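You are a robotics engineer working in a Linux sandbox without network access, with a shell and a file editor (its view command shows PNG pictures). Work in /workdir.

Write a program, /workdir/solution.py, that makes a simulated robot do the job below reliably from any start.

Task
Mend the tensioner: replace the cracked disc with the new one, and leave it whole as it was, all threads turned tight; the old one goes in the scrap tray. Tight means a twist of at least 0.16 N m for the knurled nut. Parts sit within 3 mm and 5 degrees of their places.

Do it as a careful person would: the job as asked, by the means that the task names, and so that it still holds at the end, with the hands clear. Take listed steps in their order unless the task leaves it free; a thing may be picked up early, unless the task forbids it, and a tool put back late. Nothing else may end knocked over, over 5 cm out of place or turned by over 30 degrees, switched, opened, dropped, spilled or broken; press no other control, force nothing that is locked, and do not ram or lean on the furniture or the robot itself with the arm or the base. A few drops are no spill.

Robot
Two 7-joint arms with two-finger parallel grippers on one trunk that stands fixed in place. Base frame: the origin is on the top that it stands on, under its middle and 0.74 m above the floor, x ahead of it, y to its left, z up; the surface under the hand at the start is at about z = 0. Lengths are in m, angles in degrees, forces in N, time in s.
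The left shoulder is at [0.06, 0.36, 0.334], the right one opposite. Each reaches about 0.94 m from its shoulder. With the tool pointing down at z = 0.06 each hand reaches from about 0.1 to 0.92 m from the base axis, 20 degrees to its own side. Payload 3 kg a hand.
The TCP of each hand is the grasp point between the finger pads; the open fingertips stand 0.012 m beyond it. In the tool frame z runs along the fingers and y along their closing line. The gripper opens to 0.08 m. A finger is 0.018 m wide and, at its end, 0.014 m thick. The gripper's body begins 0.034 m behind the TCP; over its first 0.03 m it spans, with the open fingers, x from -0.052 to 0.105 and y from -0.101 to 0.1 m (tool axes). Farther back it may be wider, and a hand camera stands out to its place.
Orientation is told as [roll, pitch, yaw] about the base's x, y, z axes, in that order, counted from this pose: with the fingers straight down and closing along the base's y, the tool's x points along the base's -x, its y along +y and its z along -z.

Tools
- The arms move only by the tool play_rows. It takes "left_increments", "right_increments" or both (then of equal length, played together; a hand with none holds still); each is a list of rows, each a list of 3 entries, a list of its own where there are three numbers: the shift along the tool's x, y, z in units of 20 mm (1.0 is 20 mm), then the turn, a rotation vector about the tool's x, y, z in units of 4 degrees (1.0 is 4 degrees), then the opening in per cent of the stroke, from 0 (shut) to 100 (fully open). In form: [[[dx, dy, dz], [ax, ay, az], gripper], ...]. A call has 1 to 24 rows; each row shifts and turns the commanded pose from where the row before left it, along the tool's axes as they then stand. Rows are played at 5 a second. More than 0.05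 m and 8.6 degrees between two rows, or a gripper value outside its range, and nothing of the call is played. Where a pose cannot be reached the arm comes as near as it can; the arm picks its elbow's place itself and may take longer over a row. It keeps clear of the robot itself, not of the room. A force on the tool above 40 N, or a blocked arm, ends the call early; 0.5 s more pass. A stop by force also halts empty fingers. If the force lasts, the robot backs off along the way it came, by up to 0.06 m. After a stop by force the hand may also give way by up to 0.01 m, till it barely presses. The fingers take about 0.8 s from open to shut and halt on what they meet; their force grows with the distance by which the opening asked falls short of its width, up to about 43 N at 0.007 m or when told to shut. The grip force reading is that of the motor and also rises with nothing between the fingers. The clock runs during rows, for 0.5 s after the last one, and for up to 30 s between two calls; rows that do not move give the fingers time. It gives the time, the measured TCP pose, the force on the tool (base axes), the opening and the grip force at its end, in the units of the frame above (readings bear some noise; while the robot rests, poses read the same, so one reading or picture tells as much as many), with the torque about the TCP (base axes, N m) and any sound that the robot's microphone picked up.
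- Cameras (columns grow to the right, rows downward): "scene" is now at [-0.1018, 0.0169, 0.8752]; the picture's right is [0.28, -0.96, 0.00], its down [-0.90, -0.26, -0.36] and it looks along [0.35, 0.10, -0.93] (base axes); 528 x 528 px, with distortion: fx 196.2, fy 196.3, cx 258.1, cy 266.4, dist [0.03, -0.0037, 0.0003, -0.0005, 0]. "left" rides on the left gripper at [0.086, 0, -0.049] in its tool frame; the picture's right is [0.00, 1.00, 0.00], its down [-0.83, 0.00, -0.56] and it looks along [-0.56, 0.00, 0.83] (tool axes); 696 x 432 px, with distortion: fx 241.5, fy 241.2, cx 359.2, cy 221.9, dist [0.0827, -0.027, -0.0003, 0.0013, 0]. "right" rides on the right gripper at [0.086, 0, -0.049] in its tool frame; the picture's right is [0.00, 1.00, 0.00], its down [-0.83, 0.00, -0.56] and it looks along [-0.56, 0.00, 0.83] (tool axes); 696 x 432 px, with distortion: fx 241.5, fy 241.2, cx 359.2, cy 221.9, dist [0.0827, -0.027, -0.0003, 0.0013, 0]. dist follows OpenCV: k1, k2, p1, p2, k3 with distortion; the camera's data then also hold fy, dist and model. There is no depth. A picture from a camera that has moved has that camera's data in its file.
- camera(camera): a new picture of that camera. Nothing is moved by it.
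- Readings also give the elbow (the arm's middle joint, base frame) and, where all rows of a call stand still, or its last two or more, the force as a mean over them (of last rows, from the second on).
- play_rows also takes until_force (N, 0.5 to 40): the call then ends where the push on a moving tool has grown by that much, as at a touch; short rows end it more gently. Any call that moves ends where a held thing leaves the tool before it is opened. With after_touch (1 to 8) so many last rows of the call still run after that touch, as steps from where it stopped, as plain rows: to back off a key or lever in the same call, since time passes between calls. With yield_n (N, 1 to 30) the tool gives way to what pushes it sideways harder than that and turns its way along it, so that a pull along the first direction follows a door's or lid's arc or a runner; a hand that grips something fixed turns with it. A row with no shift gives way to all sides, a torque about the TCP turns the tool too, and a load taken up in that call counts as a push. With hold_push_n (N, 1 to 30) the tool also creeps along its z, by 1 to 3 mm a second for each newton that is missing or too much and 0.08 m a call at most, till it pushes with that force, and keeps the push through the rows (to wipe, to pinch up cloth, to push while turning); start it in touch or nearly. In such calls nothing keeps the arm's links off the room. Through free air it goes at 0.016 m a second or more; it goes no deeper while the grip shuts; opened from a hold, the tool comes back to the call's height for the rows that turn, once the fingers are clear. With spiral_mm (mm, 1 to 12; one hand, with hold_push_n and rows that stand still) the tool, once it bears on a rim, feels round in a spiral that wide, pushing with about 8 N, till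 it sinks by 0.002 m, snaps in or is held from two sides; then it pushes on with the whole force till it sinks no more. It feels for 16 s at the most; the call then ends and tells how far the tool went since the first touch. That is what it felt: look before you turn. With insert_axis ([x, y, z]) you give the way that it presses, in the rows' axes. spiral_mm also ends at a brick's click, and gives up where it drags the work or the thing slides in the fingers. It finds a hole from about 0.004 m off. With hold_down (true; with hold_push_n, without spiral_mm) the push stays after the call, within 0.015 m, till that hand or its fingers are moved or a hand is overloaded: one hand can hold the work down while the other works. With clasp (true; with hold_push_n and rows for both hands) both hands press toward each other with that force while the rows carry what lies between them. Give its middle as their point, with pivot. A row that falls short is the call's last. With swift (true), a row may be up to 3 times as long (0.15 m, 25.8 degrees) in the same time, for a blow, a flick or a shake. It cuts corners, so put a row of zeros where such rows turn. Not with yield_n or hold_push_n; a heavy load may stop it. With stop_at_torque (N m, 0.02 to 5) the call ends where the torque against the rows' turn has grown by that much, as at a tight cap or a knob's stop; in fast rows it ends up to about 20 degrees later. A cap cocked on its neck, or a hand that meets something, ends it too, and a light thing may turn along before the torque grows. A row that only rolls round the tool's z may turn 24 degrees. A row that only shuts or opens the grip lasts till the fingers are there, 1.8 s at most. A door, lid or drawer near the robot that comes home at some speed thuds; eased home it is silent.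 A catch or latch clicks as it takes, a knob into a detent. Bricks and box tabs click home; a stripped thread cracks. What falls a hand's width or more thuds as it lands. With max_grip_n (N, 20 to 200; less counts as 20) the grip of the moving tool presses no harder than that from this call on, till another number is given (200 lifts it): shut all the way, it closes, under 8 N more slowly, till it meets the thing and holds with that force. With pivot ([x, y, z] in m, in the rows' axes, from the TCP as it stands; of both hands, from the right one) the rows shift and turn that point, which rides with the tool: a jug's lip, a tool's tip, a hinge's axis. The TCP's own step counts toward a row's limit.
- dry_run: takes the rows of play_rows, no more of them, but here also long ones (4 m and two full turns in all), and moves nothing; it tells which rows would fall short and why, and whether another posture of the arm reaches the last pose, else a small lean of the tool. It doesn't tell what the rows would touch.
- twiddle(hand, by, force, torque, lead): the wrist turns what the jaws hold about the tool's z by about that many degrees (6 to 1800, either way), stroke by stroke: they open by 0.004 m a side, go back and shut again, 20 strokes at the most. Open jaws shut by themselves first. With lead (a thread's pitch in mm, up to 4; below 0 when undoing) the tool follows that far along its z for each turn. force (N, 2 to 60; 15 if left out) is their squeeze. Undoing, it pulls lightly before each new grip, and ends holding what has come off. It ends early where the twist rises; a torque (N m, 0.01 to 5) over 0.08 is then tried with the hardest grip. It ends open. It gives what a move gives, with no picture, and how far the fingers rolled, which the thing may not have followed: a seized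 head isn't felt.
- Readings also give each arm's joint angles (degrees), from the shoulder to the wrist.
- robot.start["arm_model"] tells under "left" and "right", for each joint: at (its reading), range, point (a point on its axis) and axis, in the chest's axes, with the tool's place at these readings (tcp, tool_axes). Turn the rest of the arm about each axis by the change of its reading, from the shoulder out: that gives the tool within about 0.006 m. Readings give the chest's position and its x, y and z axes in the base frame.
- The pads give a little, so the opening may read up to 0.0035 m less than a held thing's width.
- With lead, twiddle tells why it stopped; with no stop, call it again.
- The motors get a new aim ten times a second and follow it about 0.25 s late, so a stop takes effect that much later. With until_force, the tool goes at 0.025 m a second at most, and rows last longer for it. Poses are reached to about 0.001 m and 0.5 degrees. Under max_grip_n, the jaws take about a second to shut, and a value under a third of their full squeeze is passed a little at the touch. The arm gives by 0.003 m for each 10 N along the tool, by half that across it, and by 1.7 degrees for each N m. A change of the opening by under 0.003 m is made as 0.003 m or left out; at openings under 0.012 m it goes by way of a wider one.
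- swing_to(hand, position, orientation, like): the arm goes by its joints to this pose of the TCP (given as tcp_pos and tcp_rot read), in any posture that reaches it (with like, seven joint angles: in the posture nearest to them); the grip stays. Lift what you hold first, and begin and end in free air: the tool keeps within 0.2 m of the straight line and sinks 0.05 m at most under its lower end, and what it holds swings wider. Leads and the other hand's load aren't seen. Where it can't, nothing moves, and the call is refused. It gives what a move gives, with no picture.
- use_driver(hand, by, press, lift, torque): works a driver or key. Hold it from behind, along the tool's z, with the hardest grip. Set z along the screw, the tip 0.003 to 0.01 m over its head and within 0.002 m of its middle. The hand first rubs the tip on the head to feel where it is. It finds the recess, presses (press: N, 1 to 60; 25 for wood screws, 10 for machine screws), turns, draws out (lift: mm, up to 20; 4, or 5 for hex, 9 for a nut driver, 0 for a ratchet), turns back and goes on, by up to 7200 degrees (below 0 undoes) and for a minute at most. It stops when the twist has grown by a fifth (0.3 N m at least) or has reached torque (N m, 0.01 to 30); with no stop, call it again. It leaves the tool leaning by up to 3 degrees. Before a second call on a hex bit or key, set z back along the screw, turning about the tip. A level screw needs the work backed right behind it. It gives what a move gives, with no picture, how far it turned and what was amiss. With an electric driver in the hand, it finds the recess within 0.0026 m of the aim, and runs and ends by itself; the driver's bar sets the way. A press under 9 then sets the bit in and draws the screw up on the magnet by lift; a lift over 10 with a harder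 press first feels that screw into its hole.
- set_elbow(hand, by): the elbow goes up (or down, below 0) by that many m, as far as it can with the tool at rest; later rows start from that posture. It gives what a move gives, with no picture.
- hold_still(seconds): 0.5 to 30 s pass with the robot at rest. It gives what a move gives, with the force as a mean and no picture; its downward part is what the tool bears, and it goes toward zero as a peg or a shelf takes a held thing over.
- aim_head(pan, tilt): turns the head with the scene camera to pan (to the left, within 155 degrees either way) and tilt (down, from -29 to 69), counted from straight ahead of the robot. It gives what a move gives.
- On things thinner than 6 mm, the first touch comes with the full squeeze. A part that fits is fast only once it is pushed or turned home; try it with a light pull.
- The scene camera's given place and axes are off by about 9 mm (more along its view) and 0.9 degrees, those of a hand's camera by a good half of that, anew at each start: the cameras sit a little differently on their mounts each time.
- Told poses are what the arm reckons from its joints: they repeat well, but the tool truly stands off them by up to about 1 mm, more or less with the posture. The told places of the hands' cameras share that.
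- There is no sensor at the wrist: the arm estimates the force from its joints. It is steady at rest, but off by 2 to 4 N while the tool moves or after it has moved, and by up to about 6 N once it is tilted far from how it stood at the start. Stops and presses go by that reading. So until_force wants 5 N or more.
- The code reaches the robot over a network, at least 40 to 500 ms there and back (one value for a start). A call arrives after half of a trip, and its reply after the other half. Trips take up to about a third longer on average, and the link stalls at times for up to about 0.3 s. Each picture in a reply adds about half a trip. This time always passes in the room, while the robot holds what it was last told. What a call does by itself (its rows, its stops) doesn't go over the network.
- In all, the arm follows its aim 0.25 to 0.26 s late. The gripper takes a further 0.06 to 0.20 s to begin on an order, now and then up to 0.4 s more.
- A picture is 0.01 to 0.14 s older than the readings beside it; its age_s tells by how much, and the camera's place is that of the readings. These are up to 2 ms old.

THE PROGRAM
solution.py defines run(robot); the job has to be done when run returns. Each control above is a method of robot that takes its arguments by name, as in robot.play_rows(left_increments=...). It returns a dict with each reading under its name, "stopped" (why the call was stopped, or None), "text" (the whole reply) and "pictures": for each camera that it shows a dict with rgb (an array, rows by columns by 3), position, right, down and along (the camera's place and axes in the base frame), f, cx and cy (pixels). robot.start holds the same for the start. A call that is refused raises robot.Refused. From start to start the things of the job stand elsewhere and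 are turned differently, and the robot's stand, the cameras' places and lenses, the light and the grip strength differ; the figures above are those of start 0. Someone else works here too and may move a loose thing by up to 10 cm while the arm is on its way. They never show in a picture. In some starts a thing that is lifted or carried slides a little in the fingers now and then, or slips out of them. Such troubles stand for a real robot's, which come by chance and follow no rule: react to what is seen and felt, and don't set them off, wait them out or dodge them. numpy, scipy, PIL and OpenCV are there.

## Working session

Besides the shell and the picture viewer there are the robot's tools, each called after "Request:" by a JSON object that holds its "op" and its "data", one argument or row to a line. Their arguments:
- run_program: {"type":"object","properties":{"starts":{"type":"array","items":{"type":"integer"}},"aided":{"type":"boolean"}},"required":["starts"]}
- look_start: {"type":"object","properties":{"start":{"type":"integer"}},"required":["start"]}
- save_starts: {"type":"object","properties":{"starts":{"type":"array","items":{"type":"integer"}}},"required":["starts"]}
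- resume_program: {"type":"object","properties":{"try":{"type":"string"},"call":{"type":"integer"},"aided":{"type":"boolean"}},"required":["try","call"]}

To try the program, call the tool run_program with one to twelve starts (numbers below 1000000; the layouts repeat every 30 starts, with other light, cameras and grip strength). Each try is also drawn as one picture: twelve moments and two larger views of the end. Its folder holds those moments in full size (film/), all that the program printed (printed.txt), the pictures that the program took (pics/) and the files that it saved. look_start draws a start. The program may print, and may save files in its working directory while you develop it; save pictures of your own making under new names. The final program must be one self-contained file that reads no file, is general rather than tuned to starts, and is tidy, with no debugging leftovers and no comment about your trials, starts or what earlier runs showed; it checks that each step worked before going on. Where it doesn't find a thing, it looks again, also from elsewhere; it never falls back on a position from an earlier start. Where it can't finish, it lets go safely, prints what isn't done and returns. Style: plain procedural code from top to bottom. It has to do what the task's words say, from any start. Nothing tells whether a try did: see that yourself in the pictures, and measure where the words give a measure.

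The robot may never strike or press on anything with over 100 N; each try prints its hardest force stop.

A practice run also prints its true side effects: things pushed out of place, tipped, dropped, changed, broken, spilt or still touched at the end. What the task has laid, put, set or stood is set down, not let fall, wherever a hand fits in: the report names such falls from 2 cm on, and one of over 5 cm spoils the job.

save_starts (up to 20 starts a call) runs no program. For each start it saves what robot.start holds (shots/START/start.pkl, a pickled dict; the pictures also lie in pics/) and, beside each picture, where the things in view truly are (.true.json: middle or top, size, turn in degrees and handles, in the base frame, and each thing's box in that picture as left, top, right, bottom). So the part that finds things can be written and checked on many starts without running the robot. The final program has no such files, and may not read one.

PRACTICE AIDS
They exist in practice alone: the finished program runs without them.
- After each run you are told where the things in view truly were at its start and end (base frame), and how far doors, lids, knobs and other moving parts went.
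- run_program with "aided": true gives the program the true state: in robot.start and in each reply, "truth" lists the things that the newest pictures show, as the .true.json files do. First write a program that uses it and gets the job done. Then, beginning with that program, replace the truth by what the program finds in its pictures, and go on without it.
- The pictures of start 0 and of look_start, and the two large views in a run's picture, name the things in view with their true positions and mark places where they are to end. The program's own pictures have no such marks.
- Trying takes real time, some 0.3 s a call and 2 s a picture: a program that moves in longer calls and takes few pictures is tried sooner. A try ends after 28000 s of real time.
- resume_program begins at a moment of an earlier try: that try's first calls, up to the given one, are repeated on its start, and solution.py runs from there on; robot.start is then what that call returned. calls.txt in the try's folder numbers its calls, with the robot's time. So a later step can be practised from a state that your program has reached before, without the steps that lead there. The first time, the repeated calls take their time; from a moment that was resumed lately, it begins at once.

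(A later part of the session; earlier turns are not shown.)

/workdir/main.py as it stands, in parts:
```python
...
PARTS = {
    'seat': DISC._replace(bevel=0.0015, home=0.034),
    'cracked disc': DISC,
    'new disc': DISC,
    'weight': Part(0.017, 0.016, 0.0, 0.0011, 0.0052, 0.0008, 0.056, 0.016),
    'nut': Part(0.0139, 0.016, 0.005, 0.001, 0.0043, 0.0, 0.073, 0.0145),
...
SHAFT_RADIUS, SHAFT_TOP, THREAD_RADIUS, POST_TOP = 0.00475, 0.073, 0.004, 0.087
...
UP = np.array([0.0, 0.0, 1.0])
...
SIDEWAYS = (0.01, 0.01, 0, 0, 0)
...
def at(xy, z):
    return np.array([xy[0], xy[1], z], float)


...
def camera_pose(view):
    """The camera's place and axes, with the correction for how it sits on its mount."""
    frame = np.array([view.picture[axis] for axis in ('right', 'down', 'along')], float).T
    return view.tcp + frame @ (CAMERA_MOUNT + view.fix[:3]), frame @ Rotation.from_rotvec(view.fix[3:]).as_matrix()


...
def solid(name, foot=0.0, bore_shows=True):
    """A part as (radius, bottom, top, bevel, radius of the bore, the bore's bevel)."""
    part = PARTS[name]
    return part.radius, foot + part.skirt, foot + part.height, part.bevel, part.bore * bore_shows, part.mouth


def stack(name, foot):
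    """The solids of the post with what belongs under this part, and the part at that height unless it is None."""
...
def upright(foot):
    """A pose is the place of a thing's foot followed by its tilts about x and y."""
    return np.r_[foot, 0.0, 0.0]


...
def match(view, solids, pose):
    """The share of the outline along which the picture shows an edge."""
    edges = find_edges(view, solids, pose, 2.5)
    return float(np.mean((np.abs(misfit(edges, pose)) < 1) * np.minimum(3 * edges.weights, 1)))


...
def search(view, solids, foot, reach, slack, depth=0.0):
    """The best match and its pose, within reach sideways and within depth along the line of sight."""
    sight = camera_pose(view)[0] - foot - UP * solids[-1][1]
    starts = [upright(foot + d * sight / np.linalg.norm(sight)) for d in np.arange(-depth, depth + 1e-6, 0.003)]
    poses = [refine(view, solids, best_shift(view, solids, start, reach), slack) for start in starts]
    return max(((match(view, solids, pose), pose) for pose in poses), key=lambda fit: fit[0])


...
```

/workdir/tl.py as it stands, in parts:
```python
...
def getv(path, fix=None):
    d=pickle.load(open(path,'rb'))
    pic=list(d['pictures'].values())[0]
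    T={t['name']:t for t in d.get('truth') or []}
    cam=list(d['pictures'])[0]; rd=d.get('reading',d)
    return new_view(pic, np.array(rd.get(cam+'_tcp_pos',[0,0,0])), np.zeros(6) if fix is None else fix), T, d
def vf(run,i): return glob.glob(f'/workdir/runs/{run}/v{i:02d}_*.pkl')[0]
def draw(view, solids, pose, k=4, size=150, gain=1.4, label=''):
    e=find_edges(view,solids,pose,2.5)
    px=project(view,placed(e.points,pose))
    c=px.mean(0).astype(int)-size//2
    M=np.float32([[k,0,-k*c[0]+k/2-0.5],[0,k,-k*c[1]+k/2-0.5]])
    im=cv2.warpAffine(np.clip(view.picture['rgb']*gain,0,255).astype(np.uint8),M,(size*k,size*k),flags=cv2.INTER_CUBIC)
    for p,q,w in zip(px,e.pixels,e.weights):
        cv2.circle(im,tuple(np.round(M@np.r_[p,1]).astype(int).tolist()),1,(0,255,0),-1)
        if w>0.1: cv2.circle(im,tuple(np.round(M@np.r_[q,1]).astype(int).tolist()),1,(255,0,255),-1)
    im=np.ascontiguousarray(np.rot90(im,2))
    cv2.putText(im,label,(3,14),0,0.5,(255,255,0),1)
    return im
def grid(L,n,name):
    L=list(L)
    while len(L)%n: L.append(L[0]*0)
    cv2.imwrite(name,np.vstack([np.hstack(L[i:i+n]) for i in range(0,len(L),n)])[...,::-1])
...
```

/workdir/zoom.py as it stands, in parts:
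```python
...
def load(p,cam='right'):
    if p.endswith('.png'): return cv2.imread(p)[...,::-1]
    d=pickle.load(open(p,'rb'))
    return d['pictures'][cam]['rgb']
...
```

View /workdir/runs/017_start35/film.png

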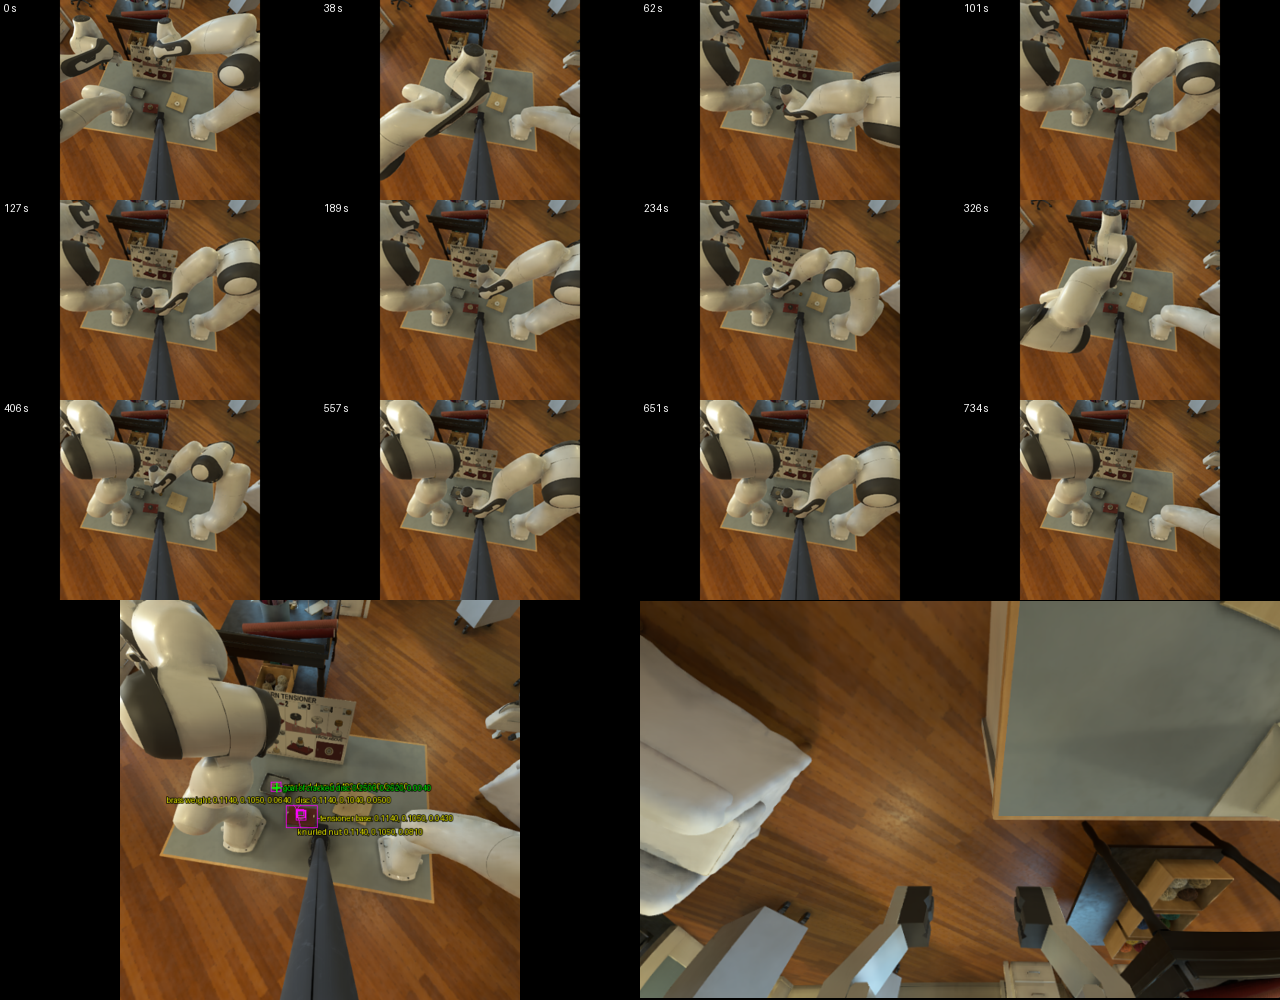

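```bash
cd /workdir && grep -E "post |grip |pressed|near|closed|calibrated|SLIP" runs/017_start30/printed.txt | cut -c1-120; cat > tmp/t15.py <<'E'
exec(open('/workdir/tl.py').read())
def gv(run,i):
    f=vf(run,i); d=pickle.load(open(f,'rb')); v,T,d=getv(f,d['fix']); return v,d
for i in (1,2,5,6,11,21,22,23,24,27,28,29,49,65):
    v,d=gv('017_start35',i); r=d['reading']
    print(i,d['hand'],r['left_joint angles'],r['left_elbow'],r['right_joint angles'])
L=[]
for i,name in ((18,'new disc'),(24,'new disc'),(31,'new disc'),(15,'weight'),(52,'weight'),(60,'nut')):
    v,d=gv('017_start35',i)
    L.append(draw(v,stack(name,None),upright([0.1143,0.1045,0]),k=4,size=120,gain=2,label=str(i)))
grid(L,3,'tmp/o.png')
E
python3 tmp/t15.py
```

```text
   calibrated left [-1.1  2.6 -7.9] [0.45 0.18 0.32] [300.2 110.8] [0.79, 0.84, 0.82, 0.81]
   calibrated right [4.8 5.5 4. ] [0.29 0.03 0.25] [300.8 111. ] [0.9, 0.86, 0.87, 0.84]
   post nut 0.87 [301.  110.9] 0.073 bare 0.71 home 0.87
r closed on nut t142/297 [300.7, 110.6, 94.8] [-0.2, 0.1, 173.3] w 0.0271 33.1 F [-1.8, 0.5, 1.0] 
   post nut 0.79 [301.3 111.1] None bare 0.79 home 0.58
   post weight 0.78 [301.  111.2] 0.056 bare 0.57 home 0.78
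r closed on weight t177/346 [300.2, 110.7, 71.5] [-0.1, -0.1, 0.0] w 0.0327 29.4 F [-1.3, -0.6, -0.7] 
   post weight 0.74 [301.1 110.6] None bare 0.74 home 0.69
   post cracked disc 0.72 [301.1 110.7] 0.045 bare 0.52 home 0.72
r closed on cracked disc t209/395 [301.5, 110.9, 59.1] [0.2, 0.0, -19.9] w 0.0449 33.0 F [-0.6, -1.4, 0.7] 
   post cracked disc 0.58 [303.9 109.8] None bare 0.58 home 0.44
   near new disc 0.93 0.92 [394.1 -78.    8. ] [394.2 -77.4   7.3] [-0.2  0.2]
r closed on new disc t257/455 [393.8, -78.8, 22.3] [0.0, 0.0, 89.9] w 0.0442 24.8 F [-0.4, -1.2, -0.2] 
   post new disc 0.67 [300.9 110.9] None bare 0.67 home 0.43
   grip new disc 0.88 [  1.   -0.4 -14.8] [-0.  -0.1]
r above post t268/474 [299.5, 110.9, 105.8] [-0.1, 0.1, -20.0] w 0.0442 25.2 F [-0.7, -0.9, 0.2] 
r pressed new disc to 0.0449 t274/484 [299.7, 111.3, 59.7] [-0.1, 0.1, -20.0] w 0.0442 25.1 F [-0.6, -1.3, 0.3] ["stoppe
   post new disc 0.70 [300.2 111.3] 0.045 bare 0.55 home 0.70
   near weight 0.88 0.90 [171.3 -29.7   0. ] [171.7 -29.6  -0.3] [ 0.6 -0.4]
r closed on weight t292/505 [171.2, -29.5, 15.9] [0.2, -0.1, 0.2] w 0.0327 28.9 F [0.2, -0.5, 0.6] 
r SLIPPED weight t294/507 [171.4, -29.7, 101.1] [0.0, 0.0, 0.2] w 0.0271 0.0 F [-0.8, -0.5, 0.5] ['stopped in row 4 (rig
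   near weight 0.89 0.93 [170.8 -30.3   0. ] [171.2 -30.1  -0.4] [ 0.7 -0.3]
r closed on weight t311/530 [170.7, -29.8, 16.1] [0.0, -0.1, 0.2] w 0.033 33.7 F [-0.1, -0.3, 0.1] 
   post weight 0.69 [300.5 111.1] None bare 0.69 home 0.53
   grip weight 0.87 [  0.3  -0.  -16. ] [0. 0.]
r above post t317/542 [300.2, 110.8, 107.2] [0.0, 0.0, -0.3] w 0.033 33.2 F [0.0, -0.6, 0.0] 
r pressed weight to 0.0557 t322/551 [300.6, 110.8, 71.7] [0.0, 0.0, -0.3] w 0.033 32.6 F [-0.7, 0.3, 0.3] ["stopped in r
   post weight 0.71 [300.3 110.8] 0.056 bare 0.59 home 0.71
   near nut 0.74 0.79 [185.   45.4   0. ] [186.2  45.4  -1.3] [ 0.2 -0.7]
r closed on nut t340/576 [184.6, 45.6, 14.7] [0.0, 0.1, 0.1] w 0.0267 32.7 F [-0.2, -0.5, -0.2] 
   post nut 0.69 [300.3 111. ] None bare 0.69 home 0.52
   grip nut 0.86 [  1.1  -0.1 -14.9] [-0.2 -1. ]
r above post t348/594 [299.1, 111.5, 105.1] [0.0, 0.0, 0.1] w 0.0267 33.3 F [-1.5, -0.9, 0.9] 
r pressed nut to 0.0802 t350/601 [300.5, 111.0, 95.1] [0.0, 0.1, 0.0] w 0.0267 33.1 F [-0.2, -1.2, -0.6] ["stopped in ro
   post nut 0.82 [300.7 111. ] 0.0805 bare 0.56 home 0.62
   post nut 0.81 [300.6 111. ] 0.0805 bare 0.57 home 0.62
   post nut 0.82 [300.4 111. ] 0.0745 bare 0.70 home 0.81
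   post nut 0.88 [300.4 111.1] 0.073 bare 0.69 home 0.88
1 left [34.2, -15.0, 15.6, 130.4, 20.6, 79.7, 42.3] [0.0429, 0.3441, 0.6598] [11.8, -31.1, -36.7, 140.5, -19.6, 66.6, -12.5]
2 left [26.3, -41.8, 72.9, 173.7, 66.4, 44.0, -145.0] [-0.1481, 0.375, 0.586] [11.8, -31.0, -36.6, 140.5, -19.6, 66.6, -12.5]
5 left [7.2, -54.2, 79.6, 165.2, 69.9, 58.3, -35.4] [-0.1959, 0.3109, 0.5308] [11.8, -31.0, -36.6, 140.5, -19.6, 66.6, -12.5]
6 right [-38.6, -25.0, 8.9, 141.4, 4.1, 63.4, -32.7] [0.0209, 0.3131, 0.655] [38.9, -14.9, 11.3, 130.6, 19.9, 79.3, 43.1]
11 right [-38.6, -25.0, 8.9, 141.4, 4.0, 63.4, -32.7] [0.0209, 0.3131, 0.655] [120.5, 10.8, -35.6, 143.5, 13.6, 28.4, 73.2]
21 right [-38.5, -25.0, 8.8, 141.4, 4.0, 63.4, -32.6] [0.0209, 0.3131, 0.655] [29.1, -15.2, 20.3, 130.2, 21.7, 80.2, 41.0]
22 left [-47.3, -27.8, 124.4, 131.7, 38.1, 38.2, -41.5] [-0.0179, 0.175, 0.5921] [1.4, -27.8, -27.8, 140.6, -13.7, 65.1, -17.7]
23 left [-56.2, -36.3, 135.1, 129.1, 48.7, 33.5, -48.8] [-0.0219, 0.1329, 0.554] [1.4, -27.7, -27.8, 140.6, -13.7, 65.1, -17.7]
24 left [22.9, -61.4, 81.8, 173.6, 78.3, 62.8, 60.1] [-0.222, 0.3908, 0.496] [1.4, -27.8, -27.8, 140.6, -13.7, 65.1, -17.7]
27 left [22.7, -70.5, 85.0, 173.7, 82.9, 71.1, 59.3] [-0.2442, 0.3978, 0.447] [1.4, -27.8, -27.7, 140.6, -13.7, 65.1, -17.7]
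28 left [-50.9, -45.3, 106.1, 151.0, 76.3, 44.5, -109.3] [-0.0298, 0.123, 0.5401] [1.4, -27.8, -27.7, 140.7, -13.7, 65.1, -17.7]
29 right [-83.4, -37.8, 47.6, 139.6, 28.7, 70.3, -53.1] [0.1031, 0.204, 0.618] [32.2, 20.2, 25.2, 127.7, -14.7, 34.7, 68.1]
49 right [-83.1, -37.6, 47.4, 139.6, 28.5, 70.2, -52.9] [0.102, 0.205, 0.6189] [48.4, 10.2, 33.7, 143.8, -12.6, 28.4, 62.6]
65 right [-82.7, -37.3, 47.1, 139.7, 28.2, 70.0, -52.6] [0.1011, 0.2069, 0.619] [51.8, 35.1, 23.4, 103.9, -19.0, 45.0, 54.8]
```

View /workdir/tmp/o.png

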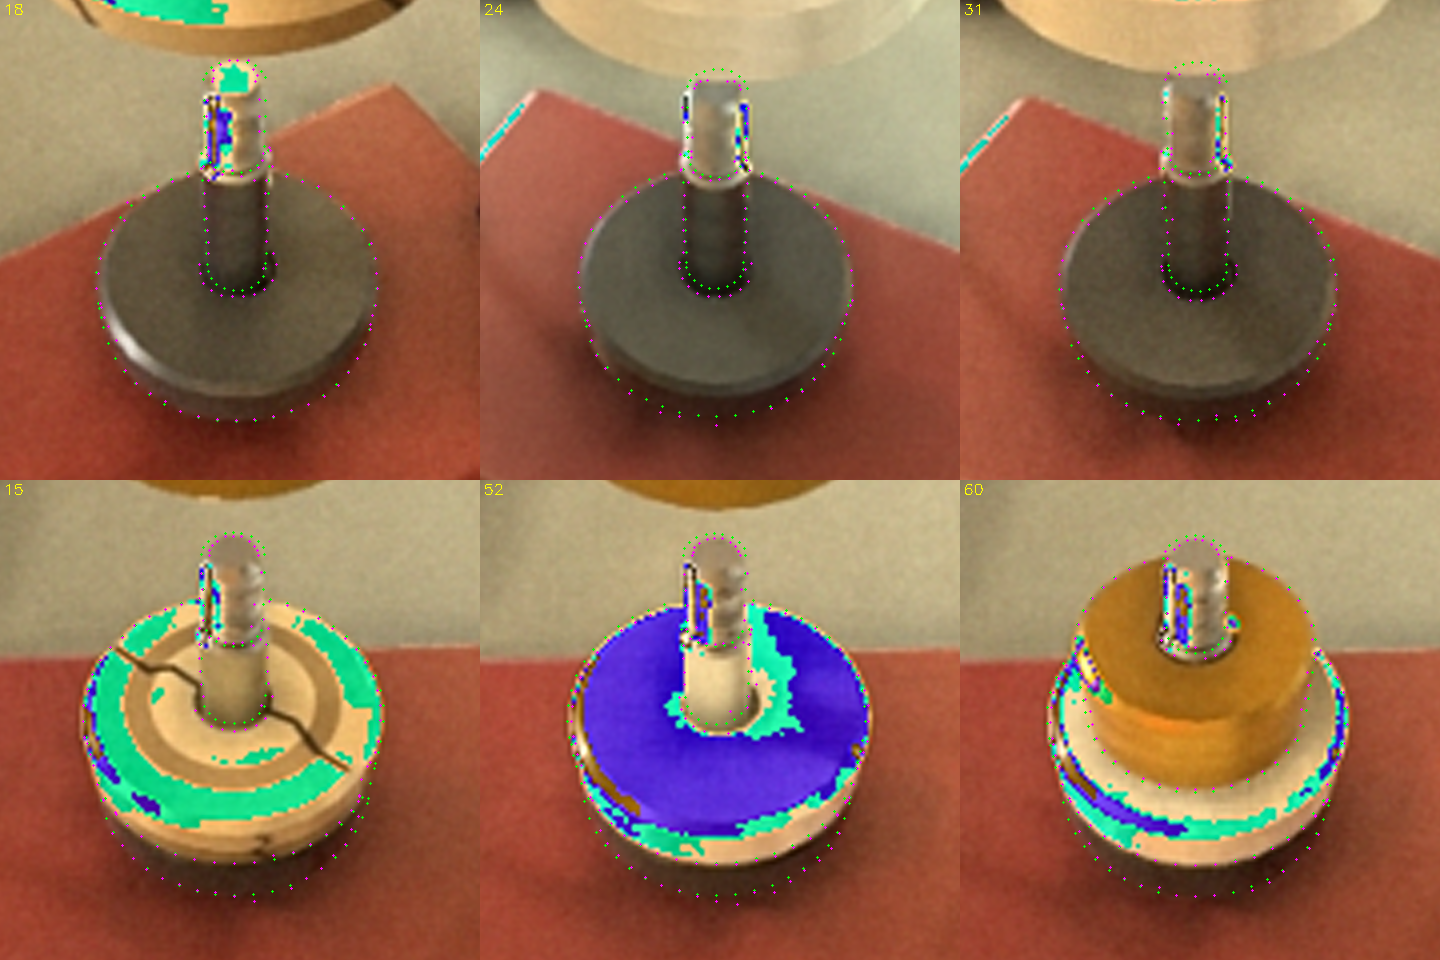

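```bash
cd /workdir && sed -i "s/np.clip(view.picture\['rgb'\]\*gain/np.clip(view.picture['rgb'].astype(float)*gain/" tl.py && cat >> tl.py <<'E'
def gv(run,i):
    f=vf(run,i); d=pickle.load(open(f,'rb')); v,T,d=getv(f,d['fix']); return v,d
def post_views(run):
    """(index, name, foot or None, fitted xy) from the log of a run"""
    out=[]; i=None
    for l in open(f'/workdir/runs/{run}/printed.txt'):
        m=re.match(r'  v(\d+) ',l)
        if m: i=int(m.group(1))
        m=re.match(r'   post ([a-z ]+) (\d\.\d+) \[ *(\S+) +(\S+) *\] (\S+)',l)
        if m: out.append((i,m.group(1),None if m.group(5)=='None' else float(m.group(5)),np.array([float(m.group(3)),float(m.group(4))])/1000))
    return out
E
cat > tmp/t16.py <<'E'
exec(open('/workdir/tl.py').read())
FIX=pickle.load(open('tmp/fix.pkl','rb'))
data=[]
for run,ref in (('017_start35',(0.1143,0.1045)),('017_start30',(0.3007,0.111))):
    for i,name,foot,xy in post_views(run):
        if run=='017_start35' and 32<i<48: continue
        data.append((run[-2:]+' %d'%i,gv(run,i)[0],name,foot,np.array(ref)))
for s,i,name,foot in ((7,32,'new disc',None),(9,42,'new disc',None),(9,55,'new disc',None),(9,56,'new disc',0.045),(9,68,'weight',None),(9,79,'nut',None),(7,30,'new disc',0.045),(5,24,'new disc',0.045)):
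    v,T,d=getv(vf(f'014_start{s}',i),FIX[s]); data.append((f'0{s} {i}',v,name,foot,np.array(T['tensioner base']['centre'][:2])))
old_own=own_outline
def variant(post_rims,bore,near):
    def st(name,foot):
        feet = [(lower, PARTS[lower].home) for lower in ('seat', 'new disc', 'weight') if PARTS[lower].home < PARTS[name].home]
        feet += [] if foot is None else [(name, foot)]
        solids = [solid(part, z, z + PARTS[part].height > POST_TOP or (bore and (part,z)==feet[-1])) for part, z in feet]
        for radius, top in ((SHAFT_RADIUS, SHAFT_TOP), (THREAD_RADIUS, POST_TOP)):
            if top > solids[-1][2] + 0.003: solids.append((radius, solids[-1][2], top, 0.0005, 0, 0))
        return solids
    def own(eye,radius,bottom,top,bevel,bore_,mouth):
        p,t=old_own(eye,radius,bottom,top,bevel,bore_,mouth)
        if radius<0.006 and not post_rims:
            k=t[:,2]>0.5; p,t=p[k],t[k]
        if near and radius>0.015:
            a=math.atan2(eye[1],eye[0])+np.linspace(-1.1,1.1,16); out=np.c_[np.cos(a),np.sin(a),0*a]
            p=np.vstack([p,out*(radius-bevel*near)+UP*(top-bevel*(1-near))]); t=np.vstack([t,np.cross(UP,out)])
        return p,t
    return st,own
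V={'A':(1,0,0),'B':(0,0,0),'C':(0,1,0),'D':(0,0,0.3),'E':(0,1,0.3)}
R={k:[] for k in V}
for tag,v,name,foot,ref in data:
    line='%s %-12s %-6s'%(tag,name,foot)
    eye=camera_pose(v)[0]; a=(ref-eye[:2]); a/=np.linalg.norm(a); b=np.array([-a[1],a[0]])
    for k,par in V.items():
        st,own_outline=variant(*par)
        sc,pose=search(v,st(name,foot),at(ref+[0.002,-0.001],0),0.01,SIDEWAYS)
        e=(pose[:2]-ref)*1000; R[k].append((e@a,e@b))
        line+=' | %s %.2f %4.1f %4.1f'%(k,sc,e@a,e@b)
    print(line)
for k in V: print(k,np.mean(R[k],0),np.std(R[k],0))
E
python3 tmp/t16.py
```

```text
35 11 nut          0.073  | A 0.86  0.3  0.1 | B 0.86  0.3  0.1 | C 0.86  0.3  0.1 | D 0.82  0.2  0.1 | E 0.82  0.2  0.1
35 12 nut          None   | A 0.76 -0.6  0.1 | B 0.83 -0.5  0.0 | C 0.77 -0.4  0.0 | D 0.83 -0.7  0.1 | E 0.79 -0.7  0.0
35 14 weight       0.056  | A 0.76 -0.2  0.1 | B 0.84 -0.1  0.2 | C 0.86 -0.1  0.1 | D 0.88 -0.4  0.1 | E 0.87 -0.4  0.1
35 15 weight       None   | A 0.68 -0.2  0.3 | B 0.84  0.0  0.3 | C 0.83 -0.0  0.2 | D 0.85 -0.2  0.2 | E 0.84 -0.2  0.2
35 17 cracked disc 0.045  | A 0.74 -0.4  0.1 | B 0.84 -0.1  0.2 | C 0.85 -0.2  0.2 | D 0.87 -0.3  0.2 | E 0.87 -0.4  0.2
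35 18 cracked disc None   | A 0.66 -0.2 -0.3 | B 0.87  0.0 -0.2 | C 0.82 -0.1 -0.2 | D 0.81 -0.2 -0.1 | E 0.81 -0.2 -0.2
35 24 new disc     None   | A 0.63 -1.9 -0.1 | B 0.72 -0.9 -0.0 | C 0.73 -0.8 -0.0 | D 0.76 -1.1 -0.0 | E 0.78 -1.0 -0.0
35 25 new disc     None   | A 0.52 -1.8 -0.0 | B 0.62  3.2 -0.1 | C 0.69 -0.9 -0.1 | D 0.73 -1.0 -0.1 | E 0.76 -1.0 -0.1
35 26 new disc     None   | A 0.56 -1.9  0.2 | B 0.72 -0.7  0.1 | C 0.73 -0.6  0.1 | D 0.74 -0.9  0.1 | E 0.77 -0.8  0.1
35 27 new disc     None   | A 0.54 -2.1 -0.0 | B 0.74 -0.8 -0.0 | C 0.74 -0.8 -0.1 | D 0.73 -1.1 -0.1 | E 0.74 -1.0 -0.1
35 31 new disc     None   | A 0.60 -1.9  0.0 | B 0.68 -0.9  0.0 | C 0.70 -0.9  0.0 | D 0.74 -1.0 -0.0 | E 0.75 -1.0 -0.0
35 32 new disc     None   | A 0.58 -2.2 -0.4 | B 0.73 -1.0 -0.3 | C 0.74 -0.9 -0.3 | D 0.74 -1.1 -0.4 | E 0.77 -1.1 -0.3
35 48 new disc     None   | A 0.55 -1.9 -0.2 | B 0.75 -0.8 -0.2 | C 0.79 -0.7 -0.2 | D 0.74 -1.0 -0.2 | E 0.76 -0.9 -0.2
35 49 new disc     0.045  | A 0.76 -0.6 -0.3 | B 0.84 -0.4 -0.4 | C 0.85 -0.5 -0.4 | D 0.86 -0.6 -0.4 | E 0.85 -0.7 -0.4
35 52 weight       None   | A 0.71 -0.8 -0.3 | B 0.84 -0.4 -0.4 | C 0.86 -0.5 -0.3 | D 0.84 -0.7 -0.4 | E 0.85 -0.7 -0.4
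35 53 weight       None   | A 0.72 -0.8 -0.3 | B 0.86 -0.4 -0.3 | C 0.84 -0.5 -0.3 | D 0.84 -0.7 -0.3 | E 0.83 -0.7 -0.4
35 54 weight       None   | A 0.68 -0.9 -0.5 | B 0.83 -0.5 -0.5 | C 0.85 -0.6 -0.5 | D 0.82 -0.8 -0.5 | E 0.83 -0.8 -0.5
35 55 weight       None   | A 0.72 -0.9 -0.3 | B 0.81 -0.7 -0.3 | C 0.80 -0.8 -0.4 | D 0.83 -0.9 -0.4 | E 0.84 -1.0 -0.4
35 56 weight       0.0575 | A 0.77 -0.4 -0.2 | B 0.75 -0.3 -0.2 | C 0.76 -0.3 -0.2 | D 0.69 -0.5 -0.3 | E 0.71 -0.4 -0.3
35 59 nut          None   | A 0.78  0.0 -0.2 | B 0.87  0.1 -0.2 | C 0.85  0.2 -0.2 | D 0.78 -0.1 -0.2 | E 0.78 -0.1 -0.3
35 60 nut          None   | A 0.76 -0.0 -0.2 | B 0.86  0.1 -0.2 | C 0.84  0.1 -0.2 | D 0.75 -0.1 -0.2 | E 0.76 -0.1 -0.2
35 61 nut          0.0805 | A 0.83 -0.2 -0.2 | B 0.83 -0.2 -0.2 | C 0.83 -0.2 -0.2 | D 0.76 -0.4 -0.2 | E 0.76 -0.4 -0.2
35 62 nut          0.0805 | A 0.86 -0.3 -0.2 | B 0.86 -0.3 -0.2 | C 0.86 -0.3 -0.2 | D 0.79 -0.4 -0.2 | E 0.79 -0.4 -0.2
35 63 nut          0.0745 | A 0.81 -0.5  0.2 | B 0.81 -0.5  0.2 | C 0.81 -0.5  0.2 | D 0.78 -0.7  0.2 | E 0.78 -0.7  0.2
35 64 nut          0.073  | A 0.85 -0.3  0.1 | B 0.85 -0.3  0.1 | C 0.85 -0.3  0.1 | D 0.80 -0.4  0.1 | E 0.80 -0.4  0.1
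30 11 nut          0.073  | A 0.87  0.3 -0.1 | B 0.87  0.3 -0.1 | C 0.87  0.3 -0.1 | D 0.82  0.1 -0.1 | E 0.82  0.1 -0.1
30 12 nut          None   | A 0.79 -0.5 -0.2 | B 0.85 -0.5 -0.2 | C 0.81 -0.5 -0.2 | D 0.88 -0.7 -0.2 | E 0.87 -0.7 -0.2
30 14 weight       0.056  | A 0.78  0.3  0.3 | B 0.89  0.4  0.2 | C 0.89  0.4  0.2 | D 0.90  0.1  0.2 | E 0.86  0.1  0.2
30 15 weight       None   | A 0.74  0.4 -0.4 | B 0.91  0.6 -0.4 | C 0.88  0.5 -0.4 | D 0.93  0.4 -0.4 | E 0.91  0.3 -0.4
30 17 cracked disc 0.045  | A 0.72  0.5 -0.2 | B 0.89  0.6 -0.2 | C 0.87  0.5 -0.2 | D 0.91  0.4 -0.2 | E 0.90  0.4 -0.2
30 18 cracked disc None   | A 0.60  3.4  0.1 | B 0.76  0.1  0.2 | C 0.76 -0.0  0.2 | D 0.74 -0.1  0.3 | E 0.77 -0.2  0.3
30 24 new disc     None   | A 0.55 -0.2 -0.2 | B 0.72  3.9 -0.3 | C 0.79  0.0  0.0 | D 0.76 -0.1  0.1 | E 0.78 -0.1  0.1
30 25 new disc     0.045  | A 0.69 -0.6  0.0 | B 0.78 -0.4  0.1 | C 0.78 -0.5  0.1 | D 0.79 -0.7  0.1 | E 0.79 -0.8  0.1
30 30 weight       None   | A 0.70 -0.2  0.1 | B 0.83 -0.2  0.1 | C 0.81 -0.2  0.1 | D 0.77 -0.4  0.1 | E 0.78 -0.5  0.1
30 31 weight       0.056  | A 0.71 -0.4 -0.2 | B 0.79 -0.2 -0.2 | C 0.78 -0.3 -0.2 | D 0.72 -0.5 -0.2 | E 0.72 -0.5 -0.3
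30 34 nut          None   | A 0.69 -0.4 -0.1 | B 0.78 -0.3 -0.0 | C 0.78 -0.3 -0.1 | D 0.74 -0.6 -0.1 | E 0.72 -0.6 -0.1
30 35 nut          0.0805 | A 0.82 -0.0 -0.0 | B 0.82 -0.0 -0.0 | C 0.82 -0.0 -0.0 | D 0.70 -0.0 -0.1 | E 0.70 -0.0 -0.1
30 36 nut          0.0805 | A 0.81 -0.1 -0.0 | B 0.81 -0.1 -0.0 | C 0.81 -0.1 -0.0 | D 0.70 -0.1 -0.1 | E 0.70 -0.1 -0.1
30 37 nut          0.0745 | A 0.82 -0.2 -0.2 | B 0.82 -0.2 -0.2 | C 0.82 -0.2 -0.2 | D 0.77 -0.4 -0.2 | E 0.77 -0.4 -0.2
30 38 nut          0.073  | A 0.88  0.2  0.2 | B 0.88  0.2  0.2 | C 0.88  0.2  0.2 | D 0.81  0.2  0.2 | E 0.81  0.2  0.2
07 32 new disc     None   | A 0.63 -0.8 -0.0 | B 0.89  0.0 -0.0 | C 0.86  0.0 -0.0 | D 0.89 -0.4 -0.0 | E 0.86 -0.3 -0.0
09 42 new disc     None   | A 0.58 -0.5 -0.4 | B 0.80  0.3 -0.4 | C 0.81  0.4 -0.4 | D 0.77 -0.1 -0.3 | E 0.80  0.0 -0.3
09 55 new disc     None   | A 0.63 -1.8 -1.0 | B 0.88 -1.1 -1.0 | C 0.88 -1.2 -1.0 | D 0.83 -1.6 -1.0 | E 0.86 -1.5 -1.0
09 56 new disc     0.045  | A 0.71 -0.9 -0.6 | B 0.83 -0.7 -0.6 | C 0.82 -0.7 -0.7 | D 0.81 -0.9 -0.7 | E 0.81 -0.9 -0.7
09 68 weight       None   | A 0.67  0.1 -0.8 | B 0.79  0.3 -0.8 | C 0.79  0.2 -0.8 | D 0.79  0.1 -0.8 | E 0.80  0.1 -0.8
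09 79 nut          None   | A 0.71  0.5  0.2 | B 0.84  0.6  0.2 | C 0.85  0.7  0.2 | D 0.84  0.4  0.3 | E 0.82  0.4  0.2
07 30 new disc     0.045  | A 0.76  0.3 -0.1 | B 0.90  0.3 -0.1 | C 0.88  0.3 -0.1 | D 0.86  0.2 -0.1 | E 0.85  0.1 -0.1
05 24 new disc     0.045  | A 0.79 -1.1  0.0 | B 0.91 -1.0 -0.0 | C 0.89 -1.1 -0.0 | D 0.86 -1.2 -0.0 | E 0.86 -1.2 -0.0
A [-0.47 -0.13] [0.93 0.27]
B [-0.06 -0.13] [0.87 0.26]
C [-0.25 -0.13] [0.45 0.26]
D [-0.44 -0.12] [0.47 0.26]
E [-0.43 -0.13] [0.46 0.27]
```

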